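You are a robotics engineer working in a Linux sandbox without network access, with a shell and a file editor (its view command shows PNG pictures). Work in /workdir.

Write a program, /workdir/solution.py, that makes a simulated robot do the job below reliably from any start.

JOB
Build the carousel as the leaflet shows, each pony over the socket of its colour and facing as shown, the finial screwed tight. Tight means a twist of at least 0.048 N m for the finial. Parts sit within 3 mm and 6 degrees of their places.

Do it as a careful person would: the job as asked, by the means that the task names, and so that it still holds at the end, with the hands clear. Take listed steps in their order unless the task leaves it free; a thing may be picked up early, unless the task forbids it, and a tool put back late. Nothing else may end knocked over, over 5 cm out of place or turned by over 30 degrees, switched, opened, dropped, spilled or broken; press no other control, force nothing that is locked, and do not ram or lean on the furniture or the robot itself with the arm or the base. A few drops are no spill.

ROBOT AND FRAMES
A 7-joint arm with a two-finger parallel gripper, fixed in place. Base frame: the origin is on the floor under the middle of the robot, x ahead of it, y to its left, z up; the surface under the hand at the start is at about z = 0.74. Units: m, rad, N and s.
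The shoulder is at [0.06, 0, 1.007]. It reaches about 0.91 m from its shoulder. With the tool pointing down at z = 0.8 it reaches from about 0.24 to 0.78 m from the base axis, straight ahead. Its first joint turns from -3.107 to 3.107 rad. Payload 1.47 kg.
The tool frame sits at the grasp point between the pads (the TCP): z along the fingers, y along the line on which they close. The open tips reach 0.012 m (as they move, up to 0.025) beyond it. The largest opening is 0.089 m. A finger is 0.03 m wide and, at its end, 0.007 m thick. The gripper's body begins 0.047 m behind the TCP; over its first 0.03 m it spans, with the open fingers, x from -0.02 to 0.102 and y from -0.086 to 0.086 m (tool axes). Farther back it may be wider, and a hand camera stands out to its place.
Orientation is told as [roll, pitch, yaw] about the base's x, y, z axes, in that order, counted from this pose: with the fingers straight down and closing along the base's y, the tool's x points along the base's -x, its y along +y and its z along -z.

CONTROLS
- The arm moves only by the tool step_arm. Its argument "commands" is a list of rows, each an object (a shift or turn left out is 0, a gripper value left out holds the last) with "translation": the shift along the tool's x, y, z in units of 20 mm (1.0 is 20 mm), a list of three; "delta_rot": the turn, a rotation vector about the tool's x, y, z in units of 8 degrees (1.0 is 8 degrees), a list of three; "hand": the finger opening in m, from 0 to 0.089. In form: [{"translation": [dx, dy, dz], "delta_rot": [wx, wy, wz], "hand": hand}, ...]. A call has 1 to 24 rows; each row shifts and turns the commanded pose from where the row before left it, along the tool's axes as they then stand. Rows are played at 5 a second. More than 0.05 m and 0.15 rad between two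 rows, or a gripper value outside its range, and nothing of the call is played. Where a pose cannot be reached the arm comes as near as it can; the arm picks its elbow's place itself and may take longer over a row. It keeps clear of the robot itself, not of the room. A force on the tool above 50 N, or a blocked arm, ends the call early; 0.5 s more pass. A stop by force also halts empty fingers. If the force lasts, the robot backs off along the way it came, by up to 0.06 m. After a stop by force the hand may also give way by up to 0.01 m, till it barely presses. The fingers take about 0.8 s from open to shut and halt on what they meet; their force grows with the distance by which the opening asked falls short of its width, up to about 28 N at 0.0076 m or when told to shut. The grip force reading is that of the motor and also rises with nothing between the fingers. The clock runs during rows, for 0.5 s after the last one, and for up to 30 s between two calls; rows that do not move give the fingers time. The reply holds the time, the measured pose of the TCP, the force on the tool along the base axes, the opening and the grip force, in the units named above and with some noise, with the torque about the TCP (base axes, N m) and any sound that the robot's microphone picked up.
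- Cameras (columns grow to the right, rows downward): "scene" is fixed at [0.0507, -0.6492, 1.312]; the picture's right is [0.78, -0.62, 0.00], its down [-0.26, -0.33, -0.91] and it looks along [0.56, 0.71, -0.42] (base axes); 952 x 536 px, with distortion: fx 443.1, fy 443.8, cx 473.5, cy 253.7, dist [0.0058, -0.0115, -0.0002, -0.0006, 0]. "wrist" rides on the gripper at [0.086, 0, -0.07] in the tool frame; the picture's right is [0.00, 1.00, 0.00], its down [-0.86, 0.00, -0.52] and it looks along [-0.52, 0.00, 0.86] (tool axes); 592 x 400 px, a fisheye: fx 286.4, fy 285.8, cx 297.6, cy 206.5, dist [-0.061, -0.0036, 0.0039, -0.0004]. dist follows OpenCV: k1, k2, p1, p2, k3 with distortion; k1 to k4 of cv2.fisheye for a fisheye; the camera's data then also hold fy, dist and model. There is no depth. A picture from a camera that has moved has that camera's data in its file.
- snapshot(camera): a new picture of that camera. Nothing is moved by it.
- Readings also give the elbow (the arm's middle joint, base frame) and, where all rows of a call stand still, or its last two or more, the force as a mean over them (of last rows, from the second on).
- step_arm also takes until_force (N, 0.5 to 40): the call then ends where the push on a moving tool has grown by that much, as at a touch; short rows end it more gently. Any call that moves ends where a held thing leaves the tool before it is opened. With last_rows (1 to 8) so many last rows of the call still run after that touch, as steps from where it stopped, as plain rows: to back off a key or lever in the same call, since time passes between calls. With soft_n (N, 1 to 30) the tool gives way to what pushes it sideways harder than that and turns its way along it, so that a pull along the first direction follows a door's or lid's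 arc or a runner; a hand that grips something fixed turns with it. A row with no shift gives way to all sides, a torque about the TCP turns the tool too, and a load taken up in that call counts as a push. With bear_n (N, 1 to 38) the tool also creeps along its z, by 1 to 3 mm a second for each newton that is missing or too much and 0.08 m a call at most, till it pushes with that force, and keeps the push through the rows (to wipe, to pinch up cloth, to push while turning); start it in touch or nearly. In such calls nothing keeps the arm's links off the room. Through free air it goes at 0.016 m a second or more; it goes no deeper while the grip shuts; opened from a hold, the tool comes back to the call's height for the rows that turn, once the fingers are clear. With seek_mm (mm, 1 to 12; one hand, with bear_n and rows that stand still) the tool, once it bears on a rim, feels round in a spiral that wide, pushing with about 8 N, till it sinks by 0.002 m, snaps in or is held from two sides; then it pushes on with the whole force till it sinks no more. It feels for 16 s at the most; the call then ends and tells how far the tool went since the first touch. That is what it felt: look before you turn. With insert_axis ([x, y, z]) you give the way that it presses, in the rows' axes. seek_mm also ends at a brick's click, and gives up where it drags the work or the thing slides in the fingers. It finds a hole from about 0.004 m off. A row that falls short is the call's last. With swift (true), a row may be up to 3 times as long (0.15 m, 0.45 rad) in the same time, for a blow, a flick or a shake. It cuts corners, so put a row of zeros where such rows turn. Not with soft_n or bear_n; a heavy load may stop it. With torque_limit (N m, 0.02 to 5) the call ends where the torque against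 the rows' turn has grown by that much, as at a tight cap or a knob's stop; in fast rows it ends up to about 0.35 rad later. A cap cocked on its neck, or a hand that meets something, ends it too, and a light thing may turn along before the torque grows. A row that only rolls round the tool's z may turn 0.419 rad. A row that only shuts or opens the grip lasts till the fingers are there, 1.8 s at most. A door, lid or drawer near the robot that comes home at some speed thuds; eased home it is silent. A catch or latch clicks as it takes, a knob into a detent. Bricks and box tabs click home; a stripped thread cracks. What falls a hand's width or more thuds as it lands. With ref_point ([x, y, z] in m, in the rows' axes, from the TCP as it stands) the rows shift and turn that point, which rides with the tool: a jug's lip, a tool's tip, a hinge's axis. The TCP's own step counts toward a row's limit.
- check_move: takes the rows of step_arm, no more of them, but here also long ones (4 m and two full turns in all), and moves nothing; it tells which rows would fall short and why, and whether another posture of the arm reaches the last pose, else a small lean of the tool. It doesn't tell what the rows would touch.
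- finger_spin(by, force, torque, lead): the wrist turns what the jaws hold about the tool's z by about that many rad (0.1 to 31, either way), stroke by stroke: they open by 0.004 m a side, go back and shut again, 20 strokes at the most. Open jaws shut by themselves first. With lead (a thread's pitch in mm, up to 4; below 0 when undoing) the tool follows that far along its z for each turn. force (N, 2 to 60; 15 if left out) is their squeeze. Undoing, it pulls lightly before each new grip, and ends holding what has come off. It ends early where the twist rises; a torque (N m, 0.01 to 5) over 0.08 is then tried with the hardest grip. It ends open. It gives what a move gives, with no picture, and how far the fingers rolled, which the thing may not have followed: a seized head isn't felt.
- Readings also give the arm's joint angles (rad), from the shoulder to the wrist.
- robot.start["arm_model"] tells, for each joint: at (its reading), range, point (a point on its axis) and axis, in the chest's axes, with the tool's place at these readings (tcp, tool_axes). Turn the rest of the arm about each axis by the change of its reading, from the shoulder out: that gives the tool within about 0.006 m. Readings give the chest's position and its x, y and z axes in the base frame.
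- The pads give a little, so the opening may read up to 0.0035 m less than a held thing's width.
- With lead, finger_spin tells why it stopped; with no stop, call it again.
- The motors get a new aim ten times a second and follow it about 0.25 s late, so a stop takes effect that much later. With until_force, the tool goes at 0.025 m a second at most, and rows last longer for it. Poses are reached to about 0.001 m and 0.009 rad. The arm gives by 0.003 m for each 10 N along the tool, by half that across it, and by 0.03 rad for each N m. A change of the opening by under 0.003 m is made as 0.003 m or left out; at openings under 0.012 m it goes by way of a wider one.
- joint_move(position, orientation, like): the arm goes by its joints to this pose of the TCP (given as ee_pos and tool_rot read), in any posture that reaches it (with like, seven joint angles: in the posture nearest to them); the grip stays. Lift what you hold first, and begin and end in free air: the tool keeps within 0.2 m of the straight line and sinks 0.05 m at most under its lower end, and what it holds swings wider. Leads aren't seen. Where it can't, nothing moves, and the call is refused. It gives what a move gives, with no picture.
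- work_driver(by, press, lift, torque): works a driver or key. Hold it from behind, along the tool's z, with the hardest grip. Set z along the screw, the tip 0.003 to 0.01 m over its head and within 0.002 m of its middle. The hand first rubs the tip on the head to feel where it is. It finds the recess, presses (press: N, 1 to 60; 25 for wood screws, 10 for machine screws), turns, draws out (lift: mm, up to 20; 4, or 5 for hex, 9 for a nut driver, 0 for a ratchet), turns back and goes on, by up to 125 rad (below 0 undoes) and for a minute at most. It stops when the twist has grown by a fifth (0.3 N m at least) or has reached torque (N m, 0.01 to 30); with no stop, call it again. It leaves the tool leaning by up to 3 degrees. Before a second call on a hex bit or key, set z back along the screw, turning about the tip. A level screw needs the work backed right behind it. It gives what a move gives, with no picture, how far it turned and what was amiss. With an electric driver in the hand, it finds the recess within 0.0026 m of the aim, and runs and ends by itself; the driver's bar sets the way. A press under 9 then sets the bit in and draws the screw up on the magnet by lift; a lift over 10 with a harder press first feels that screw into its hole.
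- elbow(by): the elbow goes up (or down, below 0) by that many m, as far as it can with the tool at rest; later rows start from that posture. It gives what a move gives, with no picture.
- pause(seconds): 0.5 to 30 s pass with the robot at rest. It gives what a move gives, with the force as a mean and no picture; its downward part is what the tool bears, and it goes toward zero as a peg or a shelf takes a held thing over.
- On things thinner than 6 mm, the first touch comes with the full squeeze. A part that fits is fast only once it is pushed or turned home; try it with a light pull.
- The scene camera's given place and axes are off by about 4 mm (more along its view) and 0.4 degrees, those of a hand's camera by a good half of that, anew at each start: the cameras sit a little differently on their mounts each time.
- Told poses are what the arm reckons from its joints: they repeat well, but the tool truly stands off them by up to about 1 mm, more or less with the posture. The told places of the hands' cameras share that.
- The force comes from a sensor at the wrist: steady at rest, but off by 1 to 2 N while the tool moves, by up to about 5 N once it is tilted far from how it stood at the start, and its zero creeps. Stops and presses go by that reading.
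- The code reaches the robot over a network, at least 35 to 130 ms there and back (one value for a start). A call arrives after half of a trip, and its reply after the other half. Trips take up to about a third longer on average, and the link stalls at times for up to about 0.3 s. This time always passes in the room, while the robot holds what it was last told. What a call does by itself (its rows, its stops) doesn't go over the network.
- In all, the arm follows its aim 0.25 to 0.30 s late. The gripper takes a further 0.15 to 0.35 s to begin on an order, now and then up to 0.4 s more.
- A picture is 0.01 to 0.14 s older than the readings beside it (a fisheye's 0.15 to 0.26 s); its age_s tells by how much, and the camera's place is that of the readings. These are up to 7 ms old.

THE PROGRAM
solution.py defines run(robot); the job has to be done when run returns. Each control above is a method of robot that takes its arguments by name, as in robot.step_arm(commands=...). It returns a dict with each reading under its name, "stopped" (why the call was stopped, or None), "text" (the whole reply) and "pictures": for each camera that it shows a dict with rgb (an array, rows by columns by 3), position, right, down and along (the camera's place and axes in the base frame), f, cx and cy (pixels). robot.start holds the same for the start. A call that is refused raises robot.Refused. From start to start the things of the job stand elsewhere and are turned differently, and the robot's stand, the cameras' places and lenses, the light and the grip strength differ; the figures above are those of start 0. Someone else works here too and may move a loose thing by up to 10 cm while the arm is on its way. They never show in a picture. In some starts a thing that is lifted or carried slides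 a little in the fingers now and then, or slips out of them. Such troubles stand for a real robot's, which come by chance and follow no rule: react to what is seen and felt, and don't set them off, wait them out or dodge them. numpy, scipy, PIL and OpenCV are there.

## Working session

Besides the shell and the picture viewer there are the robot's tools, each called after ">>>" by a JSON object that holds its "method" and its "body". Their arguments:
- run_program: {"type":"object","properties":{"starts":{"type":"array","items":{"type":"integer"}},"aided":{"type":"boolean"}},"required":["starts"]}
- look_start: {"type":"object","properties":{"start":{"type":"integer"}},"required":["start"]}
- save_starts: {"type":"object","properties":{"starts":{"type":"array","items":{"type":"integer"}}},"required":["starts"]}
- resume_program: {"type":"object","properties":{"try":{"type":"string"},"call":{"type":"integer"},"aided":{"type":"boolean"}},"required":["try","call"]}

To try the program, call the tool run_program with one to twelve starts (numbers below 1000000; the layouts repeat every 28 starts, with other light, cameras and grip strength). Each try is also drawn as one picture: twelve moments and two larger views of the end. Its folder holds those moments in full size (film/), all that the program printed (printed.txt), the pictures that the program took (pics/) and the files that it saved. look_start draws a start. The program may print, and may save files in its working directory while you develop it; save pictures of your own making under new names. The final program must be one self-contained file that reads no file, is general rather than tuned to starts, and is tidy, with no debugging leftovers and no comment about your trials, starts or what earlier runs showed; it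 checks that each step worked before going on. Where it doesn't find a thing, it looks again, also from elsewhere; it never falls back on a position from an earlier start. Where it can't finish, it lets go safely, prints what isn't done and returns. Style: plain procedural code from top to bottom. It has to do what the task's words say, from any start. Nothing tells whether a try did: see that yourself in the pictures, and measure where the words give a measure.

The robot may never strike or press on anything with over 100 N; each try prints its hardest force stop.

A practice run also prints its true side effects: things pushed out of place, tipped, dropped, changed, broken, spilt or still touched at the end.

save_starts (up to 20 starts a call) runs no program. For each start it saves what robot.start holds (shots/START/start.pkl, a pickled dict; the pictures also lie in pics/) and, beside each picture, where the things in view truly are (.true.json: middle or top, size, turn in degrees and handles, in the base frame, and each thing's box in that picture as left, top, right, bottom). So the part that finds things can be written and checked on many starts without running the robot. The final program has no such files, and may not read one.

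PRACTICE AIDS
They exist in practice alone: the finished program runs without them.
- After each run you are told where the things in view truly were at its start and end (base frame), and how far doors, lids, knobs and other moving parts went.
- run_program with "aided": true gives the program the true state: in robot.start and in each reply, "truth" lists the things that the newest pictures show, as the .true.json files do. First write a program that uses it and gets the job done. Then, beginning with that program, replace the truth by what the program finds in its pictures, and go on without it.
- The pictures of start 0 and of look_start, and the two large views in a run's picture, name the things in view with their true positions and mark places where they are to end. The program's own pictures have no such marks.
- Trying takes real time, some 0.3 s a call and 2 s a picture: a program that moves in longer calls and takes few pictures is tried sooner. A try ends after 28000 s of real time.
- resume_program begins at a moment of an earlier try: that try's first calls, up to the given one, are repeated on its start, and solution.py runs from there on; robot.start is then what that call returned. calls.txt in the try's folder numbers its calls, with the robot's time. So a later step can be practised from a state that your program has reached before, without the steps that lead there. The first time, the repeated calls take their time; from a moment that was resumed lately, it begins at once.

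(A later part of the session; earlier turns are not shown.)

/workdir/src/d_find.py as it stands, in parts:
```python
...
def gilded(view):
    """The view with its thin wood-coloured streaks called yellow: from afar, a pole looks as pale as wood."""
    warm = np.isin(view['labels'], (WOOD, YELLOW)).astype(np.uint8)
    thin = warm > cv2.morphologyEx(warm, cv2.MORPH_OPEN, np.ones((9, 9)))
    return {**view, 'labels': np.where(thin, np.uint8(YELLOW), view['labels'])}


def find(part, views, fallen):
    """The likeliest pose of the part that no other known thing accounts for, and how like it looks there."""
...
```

```bash
cd /workdir && wc -l src/*.py && cat build.sh && cat src/d_find.py
```

```text
  117 src/a_head.py
  139 src/b_shapes.py
  225 src/c_vision.py
  144 src/d_find.py
  182 src/e_move.py
  144 src/f_grip.py
  137 src/g_job.py
  401 src/h_build.py
   87 src/k.py
   87 src/z_dev.py
 1663 total
#!/bin/bash
cd /workdir
cat src/[a-h]_*.py > final.py
if [ "$1" = final ]; then cp final.py solution.py; else cat final.py src/z_dev.py $1 > solution.py; fi
python3 -m py_compile solution.py && wc -l solution.py

# ---------------------------------------------------------------- finding things on the table

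ON_TABLE = [0.05, 0.05, 0, 0, 0, 1]


def shape_of(part):
    return S['shapes'][part['kind']]


def riders(part):
    return [other for other in S['parts'] if other.get('on') is part and other['pose'] is not None]


def whole(part):
    """The shape of a part together with all that stands on it."""
    return sum((moved(shape_of(rider), back(part['pose']) @ rider['pose']) for rider in riders(part)), shape_of(part))


def bodies(without=()):
    return [(shape_of(part), part['pose']) for part in S['parts']
            if part['pose'] is not None and not any(part is other for other in without)]


def rests(kind, fallen):
    """The poses in which a part can lie on the table, at as many yaws as it takes to tell them apart."""
    yaws = {'leaflet': range(0, 360, 10), 'rack': range(0, 360, 10), 'full rack': range(0, 180, 10),
            'column': (0, 30, 60), 'roof': (0, 15, 30, 45)}
    poses = [turn(z=a * DEG) for a in yaws.get(kind, [0] if kind in ROUND else range(0, 360, 15))]
    if fallen and kind.endswith('pony'):
        poses += [T @ turn(x * DEG, y * DEG) for T in poses for x, y in ((-90, 0), (90, 0), (0, 72), (0, -150))]
    elif fallen and (kind in LENGTHS or kind == 'finial'):
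        rolls = (22.5, 67.5) if kind == 'column' else (0,)
        lying = [turn(z=a * DEG) @ turn(y=90 * DEG) @ turn(z=roll * DEG) for roll in rolls
                 for a in range(0, 360 if kind == 'finial' else 180, 10 if kind == 'pole' else 15)]
        poses = lying if kind == 'pole' else poses + lying
    points = np.vstack([p['points'] for p in S['shapes'][kind]])
    return [shift(z=TABLE - carry(T, points)[:, 2].min()) @ T for T in poses]


def unexplained(view, known):
    """The view's colour labels, and where neither the hand nor a known thing covers the picture."""
    covered = np.zeros_like(view['labels'])
    for shape, T in known:
        paint(view, covered, [p for p in shape if p['facing'] is None], T, 1)
    return view['clear'] & (cv2.dilate(covered, np.ones((3, 3), np.uint8)) == 0)


def overlap(view, free, shape, T, colours):
    """Drawn against seen colours round a pose: pixels in common and in all for each colour, and the offset."""
    uv = project(view, carry(T, np.vstack([p['points'][::2] for p in shape if p['colour'] in colours])))
    low = np.maximum(uv.min(0) - 6, 0).astype(int)
    high = np.minimum(uv.max(0) + 7, free.shape[::-1]).astype(int)
    if (high - low < 8).any():
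        return np.zeros((len(colours), 2))
    window = np.s_[low[1]:high[1], low[0]:high[0]]
    drawn = paint(view, np.zeros_like(view['labels'][window]), shape, T, None, low)[free[window]]
    seen = view['labels'][window][free[window]]
    return np.array([[((drawn == c) & (seen == c)).sum(), ((drawn == c) | (seen == c)).sum()] for c in colours])


def likeness(views, frees, shape, T):
    colours = sorted({p['colour'] for p in shape} - {NONE, IVORY})
    common, either = sum(overlap(view, free, shape, T, colours) for view, free in zip(views, frees)).T
    return np.mean(common / (either + 10))


def seeds(views, frees, colour, height, size, count):
    """Places where the views agree that there is a patch of this colour and about this size."""
    cell = 4 * MM
    x, y = np.arange(-0.3, 1.0, cell), np.arange(-0.8, 1.0, cell)
    grid = np.dstack([*np.meshgrid(x, y), np.full((len(y), len(x)), height)])
    hits, looks = 0, 0
    for view, free in zip(views, frees):
        uv = project(view, grid)
        weight = unit(view['eye'][:3, 3] - grid)[..., 2] ** 4
        hits = hits + weight * sample(((view['labels'] == colour) & free).astype(np.float32), uv, True)
        looks = looks + weight * sample(free.astype(np.float32), uv)
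    share = hits / np.maximum(looks, 0.1)
    blob = cv2.GaussianBlur(share, (0, 0), size / cell / 1.6) - cv2.GaussianBlur(share, (0, 0), size / cell * 1.4)
    radius = np.linalg.norm(grid[..., :2] - SHOULDER[:2], axis=2)
    peak = (blob >= cv2.dilate(blob, np.ones((7, 7)))) & (blob > 0.03) & (radius > 0.17) & (radius < 0.95)
    found = grid[peak][np.argsort(-blob[peak])[:count]]
    points, weights = grid[share > 0.5], share[share > 0.5]
    for _ in range(3):
        near = weights * (cdist(found, points) < 2 * size)
        found = (near @ points + 0.01 * found) / (near.sum(1, keepdims=True) + 0.01)
    return found


def climb(views, frees, shape, T, size):
    """Shifts and turns a pose over the table for as long as that makes it look more like the pictures."""
    best = likeness(views, frees, shape, T)
    for step in np.array([0.4, 0.4, 0.2, 0.2, 0.1]):
        for move in np.diag([size, size, 0, 0, 0, 0.5])[[0, 1, 5]] * step:
            for trial in (nudged(T, move), nudged(T, -move)):
                score = likeness(views, frees, shape, trial)
                if score > best:
                    best, T = score, trial
    return T


def landmarks(kind):
    """The colour, middle and size of each patch that a search for this kind of part can start from."""
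    shape = S['shapes'][kind]
    colour = BORE if kind == 'ring' else next(p['colour'] for p in shape if p['colour'])
    groups = [shape[1:2], shape[3:4], shape[6:]] if kind == 'leaflet' else [
        [p for p in shape if p['colour'] == colour]]
    for group in groups:
        points = np.vstack([p['skin'] for p in group])
        middle = points.mean(0)
        size = np.linalg.norm(points - middle, axis=1).mean()
        yield group[0]['colour'], middle, min(size, 0.02 if kind in ('pole', 'column') else 0.06)


def gilded(view):
    """The view with its thin wood-coloured streaks called yellow: from afar, a pole looks as pale as wood."""
    warm = np.isin(view['labels'], (WOOD, YELLOW)).astype(np.uint8)
    thin = warm > cv2.morphologyEx(warm, cv2.MORPH_OPEN, np.ones((9, 9)))
    return {**view, 'labels': np.where(thin, np.uint8(YELLOW), view['labels'])}


def find(part, views, fallen):
    """The likeliest pose of the part that no other known thing accounts for, and how like it looks there."""
    kind, shape, known = part['kind'], whole(part), bodies(without=[part] + riders(part))
    poses = rests(kind, fallen)
    views = [gilded(view) for view in views] if kind == 'pole' else views
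    frees = [unexplained(view, known) for view in views]
    trials = []
    for colour, middle, size in landmarks(kind):
        heights = [round(carry(T, middle)[2], 3) for T in poses]
        for height in set(heights):
            for seed in seeds(views, frees, colour, height, size, 5):
                shown = [sample(view['clear'] * 1.0, project(view, seed[None, None])).item() for view in views]
                order = np.argsort([np.linalg.norm(view['eye'][:3, 3] - seed) for view in views] - np.array(shown))[:2]
                best = [views[i] for i in order], [frees[i] for i in order]
                tries = [shift(*(seed - carry(T, middle))[:2]) @ T for T, z in zip(poses, heights) if z == height]
                scores = [likeness(*best, shape, T) for T in tries]
                trials += [(scores[i], tries[i], best, size) for i in np.argsort(scores)[::-1][:5]]
    results = [(0, None)]
    for _, T, best, size in sorted(trials, key=lambda trial: -trial[0])[:10]:
        T, share, _ = fit(best[0], shape, climb(*best, shape, T, size), ON_TABLE, known, (8, 4, 2))
        results.append((np.sqrt(likeness(views, frees, shape, T) * share), T))
    return max(results, key=lambda result: result[0])[::-1]
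```

```bash
cd /workdir && python3 - <<'E'
import re
s=open('src/d_find.py').read()
a=s.index('def gilded'); b=s.index('def find(')
s=s[:a]+s[b:]
s=s.replace("    views = [gilded(view) for view in views] if kind == 'pole' else views\n","")
open('src/d_find.py','w').write(s)
E
cat src/a_head.py src/e_move.py src/f_grip.py
```

```text
"""Builds the toy carousel: ring, deck, poles, beads, ponies, column, roof and finial, in the leaflet's order.

Every part is modelled as a set of convex, coloured pieces. The same models serve to find the parts in the
hand camera's pictures, to measure them on the table and in the fingers, and to keep the hand clear of them.
Poses are 4 x 4 matrices; a part's own frame has its origin under its bore and z along the bore.
"""
from functools import cache
from itertools import chain, product

import cv2
import numpy as np
from scipy.spatial import ConvexHull
from scipy.spatial.distance import cdist
from scipy.spatial.transform import Rotation

MM = 0.001
DEG = np.pi / 180
TABLE = 0.74

SHOULDER = np.array([0.06, 0.0, 1.007])
UPPER_ARM = np.array([0.0525, 0, 0.293])
FOREARM = np.array([-0.0775, 0, 0.3425])
WRIST_TO_TOOL = np.array([-0.076, 0, 0.2468])
OPEN = 0.088
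IN_VIEW = 7  # this many of the hand's pieces show in its own camera

NONE, RED, BLUE, GREEN, YELLOW, PINK, PURPLE, WOOD, BORE, IVORY, BLACK = range(11)
HUES = {RED: (-13, 12), BLUE: (205, 238), GREEN: (95, 160), PINK: (305, 346), PURPLE: (248, 292)}
SOCKETS = [('purple', PURPLE, 'long bead'), ('pink', PINK, 'short bead'),
           ('green', GREEN, 'long bead'), ('yellow', YELLOW, 'short bead')]
SOCKET_RADIUS = 56 * MM
DECK_YAW = 122 * DEG  # from the line to the robot; turned like this, the deck has every socket within the wrist's range

# In mm: the width that the pads close on, the heights between which a part is that wide, and where to aim.
GRIPS = {'ring': (38, 0, 8, (7, 6, 5, 4)), 'deck': (32, 8, 34, (26, 23)), 'pole': (8, 4, 100, (88, 78)),
         'long bead': (19, 1, 27, (20, 16)), 'short bead': (19, 1, 11, (11, 9, 7)), 'pony': (53, 13, 23, (20, 17, 14)),
         'column': (29, 0, 83, (70, 60)), 'roof': (27, 31, 50, (45, 43)), 'finial': (26, 0, 14, (11, 8))}
SPINS = {'pony': [0], 'deck': [0, 180], 'column': np.arange(22.5, 360, 45), 'roof': range(15, 360, 30)}
LENGTHS = {'pole': 104, 'long bead': 28, 'short bead': 12, 'column': 83}
APPROACH, RELEASE = 18 * MM, 9 * MM  # how much wider than a part the fingers open
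MARGIN, AMPLE, TIP_GAP, RISE = 4 * MM, 16 * MM, 1.2 * MM, 60 * MM

LENGTHWISE = 45 * MM  # a grip wider than this is one on a pony's chest and tail
DROPS = {'short bead': (0, 4, 7), 'finial': (0, 4)}  # mm that a part may drop where it is set on the table
HOVER, STROKE = 14 * MM, 55 * MM
BLUR = 0.1  # pixels by which a part may look too large or too small
SLIDES = {'ring': (0, 25, 50, 70), 'deck': (0, 25, 45), 'long bead': (0, 15, 30), 'short bead': (0, 15, 30),
          'column': (0, 15)}  # mm that a part may slide down by itself where the hand can't follow
CAMERA, SIGHT = np.array([0.086, 0, -0.07]), np.array([-0.35, 0, 0.937])
ROUND = ('foot', 'ring', 'pole', 'long bead', 'short bead', 'finial')
ON_ROD, ROD_TOP = {'ring': 18, 'deck': 26, 'column': 60, 'roof': 143, 'finial': 193}, 201
SOCKET_FLOOR, SOCKET_TOP, BELLY = 35, 46.6, 13
STOCK = (['foot', 'roof', 'deck', 'leaflet', 'full rack', 'column'] + [name + ' pony' for name, _, _ in SOCKETS]
         + ['finial'] + [bead for _, _, bead in SOCKETS] + ['ring'])
STEPS = ([('ring', None), ('deck', None)] + [('pole', i) for i in range(4)]
         + [(bead, i) for i, (_, _, bead) in enumerate(SOCKETS)]
         + [(name + ' pony', i) for i, (name, _, _) in enumerate(SOCKETS)]
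         + [('column', None), ('roof', None), ('finial', None)])

TOURS = [(0.48, 1.06, -45, -90, 12), (0.56, 1.08, -60, 180, 0), (0.4, 1.04, -60, 0, 20)]
LIKE = 0.35  # how like its model a thing has to look
TWIST, PITCH = 0.08, 1.25
ATTEMPTS = 10

S = {}


# ---------------------------------------------------------------- poses

def frame(R=None, p=(0, 0, 0)):
    T = np.eye(4)
    if R is not None:
        T[:3, :3] = R
    T[:3, 3] = p
    return T


def turn(x=0.0, y=0.0, z=0.0):
    return frame(cv2.Rodrigues(np.array([x, y, z], float))[0])


def shift(x=0.0, y=0.0, z=0.0):
    return frame(None, (x, y, z))


def back(T):
    return frame(T[:3, :3].T, -T[:3, :3].T @ T[:3, 3])


def carry(T, points):
    return points @ T[:3, :3].T + T[:3, 3]


def unit(v):
    return v / (np.linalg.norm(v, axis=-1, keepdims=True) + 1e-12)


def spin_of(T):
    return Rotation.from_matrix(T[:3, :3]).as_rotvec()


def yaw_of(T):
    return np.arctan2(T[1, 0], T[0, 0])


def lean_of(T):
    return np.arccos(np.clip(T[2, 2], -1, 1))


def wrap(angle):
    return (angle + np.pi) % (2 * np.pi) - np.pi


def aim(yaw, tilt=0.0):
    """The tool pointing down with its camera toward yaw; a positive tilt raises the camera."""
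    return turn(z=yaw) @ turn(y=-tilt) @ np.diag([1.0, -1, -1, 1])



# ---------------------------------------------------------------- moving

def about(axis, angles):
    return Rotation.from_rotvec(np.outer(angles, np.eye(3)[axis])).as_matrix()


def forward(q):
    """Tool poses, elbows and wrists for rows of joint angles, the third joint being kept at zero."""
    upper = about(2, q[:, 0]) @ about(1, q[:, 1])
    fore = upper @ about(1, q[:, 3])
    hand = fore @ about(2, q[:, 4]) @ about(1, q[:, 5])
    elbow = SHOULDER + upper @ UPPER_ARM
    wrist = elbow + fore @ FOREARM
    T = np.tile(np.eye(4), (len(q), 1, 1))
    T[:, :3, :3] = hand @ about(2, q[:, 6] + np.pi)
    T[:, :3, 3] = wrist + hand @ WRIST_TO_TOOL
    return T, elbow, wrist


def inverse(poses):
    """Joint angles for tool poses, and their strain: 0 is easy, and from 1 on a pose is out of reach."""
    T = np.array(poses)
    a, b = np.linalg.norm(UPPER_ARM), np.linalg.norm(FOREARM)
    bend_a, bend_b = np.arctan2(UPPER_ARM[0], UPPER_ARM[2]), np.arctan2(FOREARM[0], FOREARM[2])
    R = T[:, :3, :3] * [-1, -1, 1]
    flange = T[:, :3, 3] - WRIST_TO_TOOL[2] * R[:, :, 2] - SHOULDER
    q, wrist = np.zeros((len(T), 7)), flange
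    for _ in range(16):
        span = np.linalg.norm(wrist, axis=1)
        d = np.clip(span, 0.1, a + b - 1e-4)
        q[:, 0] = np.arctan2(wrist[:, 1], wrist[:, 0])
        q[:, 1] = np.arccos(wrist[:, 2] / span) - np.arccos((a * a + d * d - b * b) / (2 * a * d)) - bend_a
        q[:, 3] = np.arccos((d * d - a * a - b * b) / (2 * a * b)) + bend_a - bend_b
        M = (about(2, q[:, 0]) @ about(1, q[:, 1] + q[:, 3])).transpose(0, 2, 1) @ R
        q[:, 4] = np.arctan2(M[:, 1, 2], M[:, 0, 2])
        q[:, 5] = np.arccos(np.clip(M[:, 2, 2], -1, 1))
        q[:, 6] = np.arctan2(M[:, 2, 1], -M[:, 2, 0])
        link = R[:, :, 0] * np.cos(q[:, 6:]) - R[:, :, 1] * np.sin(q[:, 6:])
        wrist, before = flange - WRIST_TO_TOOL[0] * link, wrist
    strains = [(span - 0.58) / 0.058, (0.3 - span) / 0.07, (0.26 - np.hypot(wrist[:, 0], wrist[:, 1])) / 0.1,
               (np.abs(q[:, 6]) - 2.4) / 0.5, (0.7 - q[:, 5]) / 0.35, (q[:, 5] - 2.3) / 0.4,
               (np.abs(q[:, 4]) - 1.2) / 0.6, (np.abs(q[:, 0]) - 2.4) / 0.4,
               np.linalg.norm(wrist - before, axis=1) / MM]
    return q, np.max(strains, 0)


def room(without=()):
    """Points on the surfaces of all known things, and of the robot's own stand."""
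    things = bodies(without) + [(S['shapes']['stand'], shift(*SHOULDER))]
    return np.vstack([carry(T, p['skin']) for shape, T in things for p in shape if p['facing'] is None])


def clearance(shape, T, points):
    """How far a shape stays from the points, up to 3 cm."""
    local = carry(back(T), points[np.abs(points - T[:3, 3]).max(1) < 0.36])
    least = 0.03
    for p in shape:
        if p['facing'] is None:
            offset = local - p['centre']
            near = local[np.einsum('ij,ij->i', offset, offset) < (p['radius'] + least) ** 2]
            least = (near @ p['planes'][:, :3].T + p['planes'][:, 3]).max(1).min(initial=least)
    return least


def height_of(shape, T):
    """How far a shape's lowest point is above the table."""
    return min(carry(T, p['points'])[:, 2].min() for p in shape) - TABLE


def leeway(T, points):
    """How far the hand and what it holds would be from the table and the points, with the tool at T."""
    moving = [(hand_shape(S['opening']), T)] + [(shape, T @ grip) for shape, grip in S['held']]
    return min(min(clearance(shape, at, points), height_of(shape, at)) for shape, at in moving)


def forearm_clear(q, points):
    _, elbow, wrist = forward(q)
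    tall = points[points[:, 2] > wrist[:, 2].min() - 0.08]
    centres = np.vstack([wrist + t * (elbow - wrist) for t in (0, 0.2, 0.4, 0.6)])
    tall = tall[np.linalg.norm(tall[:, :2] - SHOULDER[:2], axis=1) > 0.12]
    return centres[:, 2].min() > TABLE + 0.08 and (not len(tall) or cdist(centres, tall).min() > 0.08)


def heard(reply):
    """Takes in the readings of a move, and tells whether it ran to its end."""
    S['now'], S['opening'] = reply, reply['grip_width']
    S['tool'] = frame(Rotation.from_euler('xyz', reply['tool_rot']).as_matrix() * [-1, 1, -1], reply['ee_pos'])
    if reply.get('stopped'):
        S['aim'] = S['tool']
    if S['held'] and ('left the tool' in (reply.get('stopped') or '') or S['opening'] < S['width'] - 4 * MM):
        S['held'] = []
        raise RuntimeError('it slipped from the fingers')
    return not reply.get('stopped')


def between(A, B, step=0.04):
    """Evenly spaced poses on the straight way from A to B, ending with B."""
    D = back(A) @ B
    spin = spin_of(D)
    count = int(max(np.linalg.norm(D[:3, 3]) / step, np.linalg.norm(spin) / 0.14)) + 1
    return [A @ shift(*D[:3, 3] * t) @ turn(*spin * t) for t in np.arange(1, count + 1) / count]


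def follow(poses, step=0.04, **options):
    """Moves the tool along straight lines through the poses, and tells whether it got to the end."""
    way = [S['aim']]
    for T in poses:
        way += between(way[-1], T, step)
    moves = [back(A) @ B for A, B in zip(way, way[1:])]
    rows = [{'translation': (D[:3, 3] / 0.02).tolist(), 'delta_rot': (spin_of(D) / (8 * DEG)).tolist()} for D in moves]
    S['aim'] = way[-1]
    return all(heard(S['robot'].step_arm(commands=rows[i:i + 24], **options)) for i in range(0, len(rows), 24))


def set_fingers(opening):
    heard(S['robot'].step_arm(commands=[{'hand': float(np.clip(opening, 0, OPEN))}]))


def settle(T):
    """Puts the arm, which is at or near T, into the posture that all planning counts on."""
    angles = Rotation.from_matrix(T[:3, :3] * [-1, 1, -1]).as_euler('xyz')
    S['aim'] = T
    try:
        return heard(S['robot'].joint_move(position=T[:3, 3].tolist(), orientation=angles.tolist(),
                                           like=inverse([T])[0][0].tolist()))
    except S['robot'].Refused:
        return True


def raised(T, height):
    """The pose lifted to a height, and drawn toward the robot as far as its reach demands."""
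    inward = unit(np.append(SHOULDER[:2] - T[:2, 3], 0))
    lift = max(height - T[2, 3], 0)
    poses = [shift(*inward * d + (0, 0, lift)) @ T for d in np.arange(0, 1.5 * lift + 1e-9, 0.01)]
    return poses[np.argmax(inverse(poses)[1] < 0.95)]


def ascent(T, height, points):
    """The upper end of a clear way from T up to the height, plumb if that can be; None if there is no way."""
    need = min(leeway(T, points) - 3 * MM, 8 * MM)
    for slant in np.array([(0, 0), (1, 0), (-1, 0), (0, 1), (0, -1)]) * 0.6 * max(height - T[2, 3], 0):
        way = between(T, raised(shift(*slant) @ T, height), 0.015)
        if inverse(way[-1:])[1][0] < 1.3 and all(leeway(pose, points) > need for pose in way):
            return way[-1]
    return None


def route(goal, berth=15 * MM):
    """The lowest way to the goal that is clear: up, across by the joints, and down. None if there is none."""
    points = room()
    least = [min(leeway(T, points) - 3 * MM, berth) for T in (S['aim'], goal)]
    low = min(S['aim'][2, 3], goal[2, 3])
    for height in np.arange(low, 1.22, 0.025):
        start, end = ascent(S['aim'], height, points), ascent(goal, height, points)
        if start is None or end is None:
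            continue
        q = inverse([start, end])[0]
        count = int(np.abs((q[1] - q[0]) * [1.3, 1.5, 1, 1.3, 1, 1, 1]).max() / 0.11) + 1
        across = list(forward(np.linspace(*q, 3 * count + 1))[0])
        q, strain = inverse(across + between(end, goal, 0.015))
        need = max(least) if count > 2 else min(least)
        if strain.max() < 1.3 and forearm_clear(q, points) and all(leeway(T, points) > need for T in across):
            return [start] + across[3:-1:3] + [end]
    return None


def travel(goal):
    """Goes to the goal. A held part may slide down in the fingers, so it gets more room and comes down gently."""
    way = (S['held'] and route(goal, 25 * MM)) or route(goal)
    if way is None:
        raise RuntimeError('there is no clear way')
    gently = {'until_force': 6} if S['held'] else {}
    if not (follow(way) and settle(way[-1]) and (np.allclose(way[-1], goal) or follow([goal], **gently))):
        raise RuntimeError('the arm was stopped on its way')


def look():
    heard(S['robot'].pause(seconds=0.5))
    view = new_view(S['robot'].snapshot(camera='wrist')['pictures']['wrist'], S['tool'], S['opening'])
    return develop(view) if 'white' in S else view


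# ---------------------------------------------------------------- choosing a grip

def family(kind):
    return 'pony' if kind.endswith('pony') else kind


def pad_places(kind, upright, final):
    """Where the pads can close on a part: extra cost, width, the points that they touch, a frame, and aims in it.

    An aim tells how far ahead and how high in that frame the pads go, the tool's yaw and tilt, and how far
    the aim lies aside on the pads and behind their tips.
    """
    width, low, high, heights = GRIPS[family(kind)]
    line = np.outer(np.arange(low, high, 0.5) + 0.25, (0, 0, MM))
    tilts = [a for a in range(-60, 61, 5) if upright or abs(a) > 25] + ([] if upright or final else [-90, -75, 75, 90])
    sides, depths = (-10, -5, 0, 5, 10), (12, 8, 5, 3, 2)
    if family(kind) == 'pony':
        flank = np.vstack([p['skin'][p['skin'][:, 1] > 7.9 * MM] for p in S['shapes'][kind] if p['colour']])
        yield 0, 16, flank, np.eye(4), product((-12, 0, 12, 18, 24), (24, 30, 36, 42), (0, 180), tilts, [0], [12])
        if not final:
            yield 30, width, line, np.eye(4), product([-4], heights, (-90, 90), tilts, sides, depths)
        for side in () if upright or final else (-90, 90):
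            rump = shift(-15 * MM, 0, 15.5 * MM) @ turn(x=side * DEG)
            yield 30, 31, carry(rump, line - line.mean(0)), rump, product([0], [0], (0, 180), range(-30, 31, 10), [0], [5])
    elif kind == 'finial' and final:
        yield 0, width, line, np.eye(4), product([0], heights, [0], [0], [0], [8, 7])
    else:
        heights += (52,) if kind == 'pole' and not final else ()
        yield 0, width, line, np.eye(4), product([0], heights, [0], tilts, sides, depths)
    if kind.endswith('bead') and not upright and not final:
        end_on = shift(z=LENGTHS[kind] / 2 * MM) @ turn(x=90 * DEG)
        yield 30, LENGTHS[kind], carry(end_on, line - line.mean(0)), end_on, product([0], [0], (0, 180), [0], sides, [7])


@cache
def holds(kind, upright, final):
    """Ways to have a part between the pads, as (cost, tool pose in the part's frame, width)."""
    own = np.vstack([p['skin'] for p in S['shapes'][kind] if p['facing'] is None])
    found = []
    for extra, width, contact, lie, aims in pad_places(kind, upright, final):
        reach = finger_reach((width - 1) * MM) / MM
        hand = hand_shape((width - 1) * MM)[2:] + hand_shape(width * MM + RELEASE)[:2]
        for ahead, height, yaw, tilt, side, depth in aims:
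            G = (lie @ shift(ahead * MM, 0, height * MM) @ aim(yaw * DEG, tilt * DEG)
                 @ shift(side * MM, 0, (depth - reach) * MM))
            x, _, z = carry(back(G), contact).T / MM
            inside = np.min([reach - z, 36 - reach + z, 15 - np.abs(x), (11 - np.abs(x) + 0.8 * (reach - z)) / 1.3], 0)
            touch = np.clip(inside / 2, 0, 1).sum() / 2
            if touch > 2 and clearance(hand, G, own) > 1.5 * MM:
                cost = extra + 0.25 * abs(tilt) + 0.25 * abs(tilt - 25) + abs(side) + 200 / touch + 0.2 * abs(ahead)
                found.append((cost + 0.2 * abs(height - GRIPS[family(kind)][3][0]), G, width * MM))
    return found


def stand_off(T, distance, width):
    """The tool drawn back from a grip: upward, but along its fingers where they are under a pony's chin and tail."""
    return T @ shift(z=-distance) if width > LENGTHWISE else shift(z=distance) @ T


def hand_gap(hand, T, points):
    """The hand's clearance, in which the slim fingertips may come nearer than the rest."""
    return min(2.5 * clearance(hand[:2], T, points), clearance(hand[2:], T, points), AMPLE)


def workable(poses, width, extras):
    """Which of these tool poses come from above and keep the hand, shut or open, off the table."""
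    poses = np.array(poses)
    corners = np.vstack([p['points'] for extra in extras for p in hand_shape(width + extra)])
    lowest = (poses[:, 2, :3] @ corners.T).min(1) + poses[:, 2, 3] - TABLE
    level = np.abs(poses[:, 2, 1]) < (0.15 if len(poses) > 1 else 0.5)
    return np.flatnonzero((poses[:, 2, 2] < -0.45) & level & (lowest > TIP_GAP))


def stance(poses, lift, width, extras, points, ample):
    """Which of these tool poses is easiest and leaves the hand room to come and go from above, and its cost."""
    poses, usable = np.array(poses), workable(poses, width, extras)
    hands = [hand_shape(width + extra) for extra in extras]
    best = np.inf, None
    if len(usable):
        q, strain = inverse([*poses[usable], *(shift(z=lift) @ poses[usable])])
        strain = np.maximum(strain.reshape(2, -1).max(0), 0)
        costs = 25 * strain ** 2 + np.abs(q[:len(usable), 6]) + 4 * np.abs(q[:len(usable), 4])
        for i in np.argsort(costs):
            gap, cost = ample, costs[i] if strain[i] < 1 else np.inf
            T = poses[usable[i]]
            way = [shift(z=lift * t) @ T for t in (0.25, 0.6, 1)] + [stand_off(T, 0.045, width)]
            for hand, pose in [(hand, T) for hand in hands] + [(hands[0], pose) for pose in way]:
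                if cost < best[0] - 1:
                    gap = min(gap, hand_gap(hand, pose, points))
                    cost = costs[i] + 0.15 / gap - 0.15 / ample if gap > MARGIN else np.inf
            if cost < best[0] - 1 and forearm_clear(q[i:i + 1], points):
                best = cost, usable[i]
    return best


def choose_grip(part, P, seats, lift, final):
    """The tool's poses for taking a part from P and for setting it on one of the seats, or None if there are none.

    A pony that is only to be moved may be taken with the hand rolled, so that it tips into line with the pads.
    """
    kind = part['kind']
    spins = [turn(z=a * DEG) for a in SPINS.get(family(kind), range(0, 360, 15))]
    upright = lean_of(P) < 20 * DEG
    ends = [P]
    if kind in LENGTHS and not upright:
        ends.append(P @ shift(z=LENGTHS[kind] * MM) @ turn(np.pi * np.cos(np.pi / 8), np.pi * np.sin(np.pi / 8)))
    points = room(without=[part])
    spike = carry(back(seats[0]), points)
    spike = spike[(np.hypot(spike[:, 0], spike[:, 1]) < (0.011 if len(spins) > 1 else 0.11)) & (spike[:, 2] > 0) & final]
    slides = SLIDES.get(kind, [0]) if final else DROPS.get(kind, [0])
    rolls = (0, -10, 10, -18, 18, -26, 26) if family(kind) == 'pony' and upright and not final else (0,)
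    sides = [turn(z=a * DEG) for a in (range(0, 180, 15) if kind == 'deck' else [0])]
    options = []
    for (cost, G, width), slide in product(holds(kind, upright, final), slides):
        gap = hand_gap(hand_shape(width + RELEASE), shift(z=slide * MM) @ G, spike) if final else AMPLE
        if gap > MARGIN:
            cost += 0.15 / gap + 0.25 * slide + 6 * bool(slide)
            options += [(cost + 1.5 * abs(roll) + 25 * (wider < APPROACH), gap, side @ G, width, slide, roll,
                         wider + abs(roll) * MM)
                        for side, roll, wider in product(sides, rolls, (APPROACH, RELEASE))
                        if not roll or (width < LENGTHWISE and wider == APPROACH)]
    best, tried = (np.inf, None), {}
    for cost, gap, G, width, slide, roll, wider in sorted(options, key=lambda option: option[0]):
        direction = (*G[:3, 1:3].round(2).flat, roll, wider)
        if cost > best[0] - 3 or tried.get(direction, 0) > 2:
            continue
        tip = carry(G, np.array([0, 0, finger_reach(width)]))
        tipped = shift(*tip) @ turn(x=roll * DEG) @ shift(*-tip)
        takes = [end @ spin @ tipped @ G for end in ends for spin in spins]
        goals = [shift(z=slide * MM) @ seat @ spin @ G for seat in seats for spin in spins]
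        if not (len(workable(takes, width, (wider, -MM))) and len(workable(goals, width, (RELEASE, -MM)))):
            continue
        tried[direction] = tried.get(direction, 0) + 1
        taking, i = stance(takes, RISE, width, (wider, -MM), points, AMPLE)
        if cost + taking < best[0]:
            setting, j = stance(goals, lift - slide * MM, width, (RELEASE, -MM), points, gap)
            if cost + taking + setting < best[0]:
                best = cost + taking + setting, {
                    'pose': ends[i // len(spins)], 'take': takes[i], 'tipped': tipped, 'goal': goals[j],
                    'rest': goals[j] @ back(spins[i % len(spins)] @ G), 'width': width, 'open': width + wider,
                    'slide': slide * MM, 'choice': j // len(spins)}
    return best[1]
```

```bash
cd /workdir && cat src/g_job.py; cat src/z_dev.py; cat xb.py
```

```text
# ---------------------------------------------------------------- looking round

def parts_of(kind):
    return [part for part in S['parts'] if part['kind'] == kind]


def bearing(point):
    return np.arctan2(point[1], point[0] - SHOULDER[0])


def look_at(point, distance, yaw, tilts=(0, 15, -15, 30)):
    """Takes a picture of the point from a clear place, with the camera on about this side of it."""
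    points = room()
    for turned, tilt, more in sorted(product(np.arange(-180, 180, 20), tilts, (0, 0.04, 0.08, 0.14)),
                                     key=lambda c: abs(c[0]) + abs(c[1] - tilts[0]) + 400 * c[2]):
        T = shift(*point) @ aim(yaw + turned * DEG, tilt * DEG) @ shift(*-(CAMERA + (distance + more) * SIGHT))
        if inverse([T])[1][0] < 0.9 and leeway(T, points) > 0.02 and route(T):
            travel(T)
            return look()
    raise RuntimeError('there is no place to look from')


def survey(radius, height, first, yaw, tilt):
    """Pictures from an arc over the table, leaving out the places that the hand can't get to."""
    views = []
    for azimuth in np.arange(first, 61 - first, 30) * DEG:
        T = shift(SHOULDER[0], 0, height) @ turn(z=azimuth) @ shift(radius) @ aim(yaw * DEG, tilt * DEG)
        if leeway(T, room()) > 0.02 and route(T):
            travel(T)
            views.append(look())
    return views


def place(part, T):
    """Notes a part's new pose; what stands on it goes with it."""
    for rider in riders(part):
        rider['pose'] = T @ back(part['pose']) @ rider['pose']
    part['pose'] = T


def measure(part, views, slack=None):
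    """Fits a part's pose to the pictures, and tells whether they show it there."""
    if slack is None:
        slack = [5 * MM, 5 * MM, 0.1 * MM, 0, 0, 0 if part['kind'] in ROUND and lean_of(part['pose']) < 0.3 else 0.3]
    shape, group = (whole(part), riders(part)) if part['kind'] == 'rack' else (shape_of(part), [])
    T, share, count = fit(views, shape, part['pose'], slack, bodies(without=[part] + group))
    if share > 0.45 and count > 15:
        place(part, T)
    return share > 0.45 and count > 15


def shown(part, views, T):
    """The share of the part's outline at T that the pictures confirm; 0.3 if they have no good sight of it."""
    _, share, count = fit(views, shape_of(part), T, [MM, MM, MM, 0, 0, 0], bodies(without=[part]), (4, 2))
    return share if count > 25 else 0.3


def measure_pole(pole, seat, views):
    """Finds how a pole leans in its socket, which has play; gives the share of its outline that was seen."""
    others, slack = bodies(without=[pole]), [0.3 * MM, 0.3 * MM, 0.2 * MM, 0.015, 0.015, 0]
    leans = [(0, 0)] + [(r * np.cos(a), r * np.sin(a)) for r, count in ((2.3 * DEG, 6), (4.6 * DEG, 12))
                        for a in np.arange(count) * 2 * np.pi / count]
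    fits = [fit(views, shape_of(pole), seat @ turn(*lean), slack, others, (4, 2, 2)) for lean in leans]
    pole['pose'], share, _ = max(fits, key=lambda found: found[1] - lean_of(found[0]))
    return share


def resemblance(part, views):
    """How well the pictures agree that the part is where it is thought to be."""
    shape, known = whole(part), bodies(without=[part] + riders(part))
    T, share, _ = fit(views, shape, part['pose'], ON_TABLE, known, (4, 2))
    return np.sqrt(likeness(views, [unexplained(view, known) for view in views], shape, T) * share)


def locate(part, views, fallen):
    """Looks for a part whose place isn't known; for a pole, the rack's empty slots are tried first."""
    for rack, slot in product(parts_of('rack'), SLOTS if part['kind'] == 'pole' else ()):
        T = rack['pose'] @ slot
        if not any(np.allclose(T, pole['pose'], atol=MM) for pole in riders(rack)) and shown(part, views, T) > 0.4:
            part.update(pose=T, on=rack)
            return
    T, score = find(part, views, fallen)
    part.update(pose=T if score > LIKE else None, on=None)


def search(views, fallen):
    """Finds the things whose places aren't known, and looks again from elsewhere while one is missing."""
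    for tour in TOURS[1:] + [None]:
        for part in S['parts']:
            if part['pose'] is None and 'step' not in part:
                locate(part, views, fallen)
        if tour is None or all(part['pose'] is not None or 'step' in part for part in S['parts']):
            return
        views = views + survey(*tour)


def take_stock():
    """Finds all things, and how the camera sits on the hand."""
    follow([raised(S['aim'], TOURS[0][1])])
    S['parts'] = [{'kind': kind, 'pose': None} for kind in STOCK]
    views = survey(*TOURS[0])
    S['white'] = table_white(views)
    views = [develop(view) for view in views]
    search(views, False)
    foot, deck, roof, rack = (parts_of(kind)[0] for kind in ('foot', 'deck', 'roof', 'full rack'))
    if any(part['pose'] is None for part in (foot, deck, roof, rack)):
        raise RuntimeError('not all parts are to be seen')
    S['base'] = foot
    S['ground'] = ConvexHull([T[:2, 3] for _, T in bodies()]).equations
    close = [[look_at(part['pose'][:3, 3], distance, bearing(part['pose'][:3, 3]) + yaw * DEG) for yaw in yaws]
             for part, distance, yaws in ((deck, 0.2, (130, 0, -130)), (foot, 0.3, (-135, -45, 45, 135)))]
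    calibrate(views + close[0] + close[1], [foot, deck, roof])
    for part in S['parts']:
        if part['pose'] is not None:
            measure(part, views)
    if not (measure(deck, close[0]) and measure(foot, close[1])):
        raise RuntimeError('things have moved')
    rack['kind'] = 'rack'
    S['parts'] += [{'kind': 'pole', 'pose': rack['pose'] @ slot, 'on': rack} for slot in SLOTS]


def restock():
    """Looks over the whole table anew, for what has fallen or has been moved."""
    views = survey(*TOURS[0])
    for part in S['parts']:
        if part['pose'] is not None and not part.get('on') and part['kind'] != 'leaflet':
            measure(part, views)
            like = resemblance(part, views)
            if part is S['base'] or part['kind'] == 'rack':
                T, score = find(part, views, False)
                if score > max(like + 0.05, LIKE):
                    place(part, T)
            elif like < LIKE:
                part['pose'] = None
    search(views, True)


# ================================================================ DEV
import copy, pickle, time, traceback, os
LOG = None; VIEWS = []; TRUTH = {}; LAST = {}; PREV = {}
def log(*a):
    print(*a, file=LOG); LOG.flush()
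def print_(*a): log('!!! #%d' % S['robot'].n, *a)
def f1(v, k=1000, n=1): return '(' + ' '.join('%.*f' % (n, x * k) for x in np.ravel(v)) + ')'
class Spy:
    def __init__(s, r): s.r = r; s.start = r.start; s.n = 0; s.Refused = r.Refused
    def __getattr__(s, name):
        def call(**kw):
            s.n += 1
            r = getattr(s.r, name)(**kw)
            if r.get('truth') is not None and name == 'snapshot': TRUTH['now'] = r['truth']
            if name not in ('snapshot', 'check_move') and (r.get('stopped') or name in ('finger_spin',) or VERBOSE):
                T = frame(Rotation.from_euler('xyz', r['tool_rot']).as_matrix() * [-1, 1, -1], r['ee_pos'])
                log('  #%d' % s.n, name[:4], len(kw.get('commands', [])), kw.get('until_force', ''), 'at', f1(T[:3, 3], n=0), 'e', f1(T[:3, 3] - S['aim'][:3, 3]), 'F', f1(r['ft_force'], 1), 'w %.1f' % (r['grip_width'] * 1000), r.get('fingers rolled', ''), short(r.get('stopped')))
            for line in r['text'].splitlines():
                if 'heard' in line.lower(): log('  #%d SOUND' % s.n, line[:100])
            return r
        return call
VERBOSE = False
SEEN = set()
def short(t):
    if not t: return ''
    k = ''.join(c for c in t if not c.isdigit()); new = k not in SEEN; SEEN.add(k)
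    return t[:100] if new else t[:30]
def near_truth(kind, T):
    kind = kind.replace('base', 'foot'); c = np.vstack([p['points'] for p in S['shapes'][kind]]); c = carry(T, (c.min(0) + c.max(0)) / 2)
    o = [t for t in TRUTH.get('now', []) if kind.split()[-1].replace('roof', 'canopy') in t['name'] and 'stand' not in t['name']]
    if not o: return ''
    t = min(o, key=lambda t: np.linalg.norm(t['centre'] - c))
    return 'err' + f1(c - t['centre']) + ' tilt %s/%.1f' % (t['tilt'], lean_of(T) / DEG) + (' dyaw %.0f' % (wrap(yaw_of(T) - t['yaw'] * DEG) / DEG) if 'pony' in kind else '')
def wrapfn(name, after=None, before=None):
    f = globals()[name]
    def g(*a, **k):
        c = before(*a, **k) if before else None
        r = f(*a, **k)
        if after: after(r, c, *a, **k)
        return r
    globals()[name] = g
def _look(v, c):
    VIEWS.append({**{k: v[k] for k in ('raw', 'told', 'tool', 'opening', 'focal', 'middle', 'dist')}, 'n': S['robot'].n, 'step': LAST.get('step'),
                  'grip': [g for _, g in S['held']], 'parts': copy.deepcopy(S['parts']), 'truth': TRUTH.get('now'), 'cam': S['camera error']})
wrapfn('look', _look)
def _fit(r, c, views, shape, T, *a, **k):
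    LAST['fit'] = r; LAST.setdefault('fits', []).append(r[1])
    if LAST.get('confirm') and shape is LAST['confirm'][1] and LAST['confirm'][0] != 'pole':
        log('  #%d confirm %.2f %d' % (S['robot'].n, *r[1:]), 'd', f1(r[0][:3, 3] - T[:3, 3]), 'yaw %.1f' % (yaw_of(back(seat_of(*LAST['step'])[0]) @ r[0]) / DEG), near_truth(LAST['confirm'][0], r[0]))
wrapfn('fit', _fit)
wrapfn('confirm', lambda *a: LAST.update(confirm=None), lambda part, *a: LAST.update(confirm=(part['kind'], shape_of(part))))
wrapfn('measure', lambda r, c, part, views, *a, **k: len(views) < 5 and log('  #%d measure' % S['robot'].n, part['kind'], r, '%.2f %d' % LAST['fit'][1:], 'd', f1(LAST['fit'][0][:3, 3] - c[:3, 3]), '%.1f' % (wrap(yaw_of(LAST['fit'][0]) - yaw_of(c)) / DEG), near_truth(part['kind'], LAST['fit'][0])), lambda part, *a, **k: part['pose'])
wrapfn('check_hold', lambda r, c, view: log('  #%d hold' % S['robot'].n, '%.2f/%.2f %d' % (LAST['fits'][0], max(LAST['fits']), LAST['fit'][2]), 'd', f1(S['held'][0][1][:3, 3] - c[:3, 3]), f1(spin_of(S['held'][0][1] @ back(c)), 1 / DEG), 'w %.1f' % (S['opening'] * 1000), near_truth(S['in hand']['kind'], view['tool'] @ S['held'][0][1])), lambda *a: (LAST.update(fits=[]), S['held'][0][1])[1])
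wrapfn('choose_grip', lambda r, c, part, P, seats, lift, final: P is part['pose'] and (final or r) and log('  plan' if final else '  stageplan', 'none' if r is None else 'tilt %.0f slide %.0f org %s j7 %s' % (np.arcsin(r['goal'][2, 0]) / DEG, r['slide'] * 1000, f1((back(r['take']) @ r['pose'])[:3, 3], n=0), f1(inverse([r['take'], r['goal']])[0][:, 6], 1)), '%.1fs' % (time.time() - c)), lambda *a: time.time())
wrapfn('rake', lambda r, c, part: log('  #%d rake' % S['robot'].n, part['kind'], r, f1(c[:3, 3], n=0), f1(S['aim'][:3, 3], n=0)), lambda part: part['pose'])
wrapfn('calibrate', lambda *a: log('cam', f1(S['camera error'][:3, 3]), f1(spin_of(S['camera error']))))
wrapfn('find', lambda r, c, part, *a, **k: LAST.setdefault('stock', []).append('%s %.2f' % (part['kind'][:7], r[1]) + ('' if r[0] is None or not LAST.get('step') else f1(r[0][:3, 3], n=0) + '%.0f' % (lean_of(r[0]) / DEG))))
wrapfn('resemblance', lambda r, c, part, *a, **k: LAST.setdefault('stock', []).append('~%s %.2f' % (part['kind'][:6], r)))
wrapfn('search', lambda *a: log('  #%d search' % S['robot'].n, ' | '.join(LAST.pop('stock', []))))
def _state(*a):
    LAST['step'] = a; log('STEP', *a, '#%d' % S['robot'].n, 't=%.0f real=%.0f' % (S['now']['clock'], time.time() - LAST['t0']))
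    pickle.dump({k: S[k] for k in ('parts', 'base', 'camera error', 'white', 'aim', 'ground', 'held', 'tight')}, open('state_%d.pkl' % S['robot'].n, 'wb'))
wrapfn('mount', None, _state)
wrapfn('recover', None, _state)
_attempt = attempt
def attempt(name, work, *step):
    def g(*a):
        try: return work(*a)
        except (RuntimeError, S['robot'].Refused) as e:
            log('!!! #%d' % S['robot'].n, name, str(e)[:200]); raise
    return _attempt(name, g, *step)
wrapfn('measure_pole', lambda r, c, pole, seat, views: log('  #%d pole %.2f' % (S['robot'].n, r), near_truth('pole', pole['pose'])))
_run = run
def run(robot):
    global LOG
    LOG = open('log.txt', 'w'); LAST['t0'] = time.time()
    try:
        _run(Spy(robot))
        if 'extra' in globals(): extra()
    except Exception:
        log(traceback.format_exc()[-700:])
    log('END t=%.0f real=%.0f' % (S['now']['clock'], time.time() - LAST['t0']), 'mounted', sum('step' in p for p in S['parts']))
    for v in VIEWS: v['raw'] = cv2.imencode('.png', v['raw'])[1] if KEEP else None
    pickle.dump((VIEWS, S.get('white')), open('views.pkl', 'wb'))
KEEP = True

RNG = np.random.default_rng()
def drop_on_way(goal, frac):
    way = route(goal, 25 * MM) or route(goal)
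    way = [p for a, b in zip([S['aim']] + way, way) for p in between(a, b, 0.02)]
    k = max(1, int(len(way) * frac))
    follow(way[:k])
    moves = [back(A) @ B for A, B in zip(way[k - 1:], way[k:k + 3])] or [np.eye(4)]
    rows = [{'translation': (D[:3, 3] / 0.02).tolist(), 'delta_rot': (spin_of(D) / (8 * DEG)).tolist(), 'hand': min(S['opening'] + 0.012, OPEN)} for D in moves]
    log('  DROP at', f1((S['aim'] @ S['held'][0][1])[:3, 3], n=0))
    S['held'] = []
    heard(S['robot'].step_arm(commands=rows)); S['aim'] = S['tool']
    raise RuntimeError('dropped on purpose')
DONE = set(); _line_up = line_up
def line_up(kind, socket, plan):
    if (kind, socket) not in DONE and family(kind).split()[-1] in CHANCE and RNG.random() < CHANCE[family(kind).split()[-1]]:
        DONE.add((kind, socket)); drop_on_way(shift(z=HOVER) @ tool_for(seat_of(kind, socket)[1], plan), RNG.random())
    DONE.add((kind, socket)); _line_up(kind, socket, plan)
CHANCE = {'pole': 0.6, 'bead': 0.6, 'pony': 0.5, 'finial': 0.7}
```

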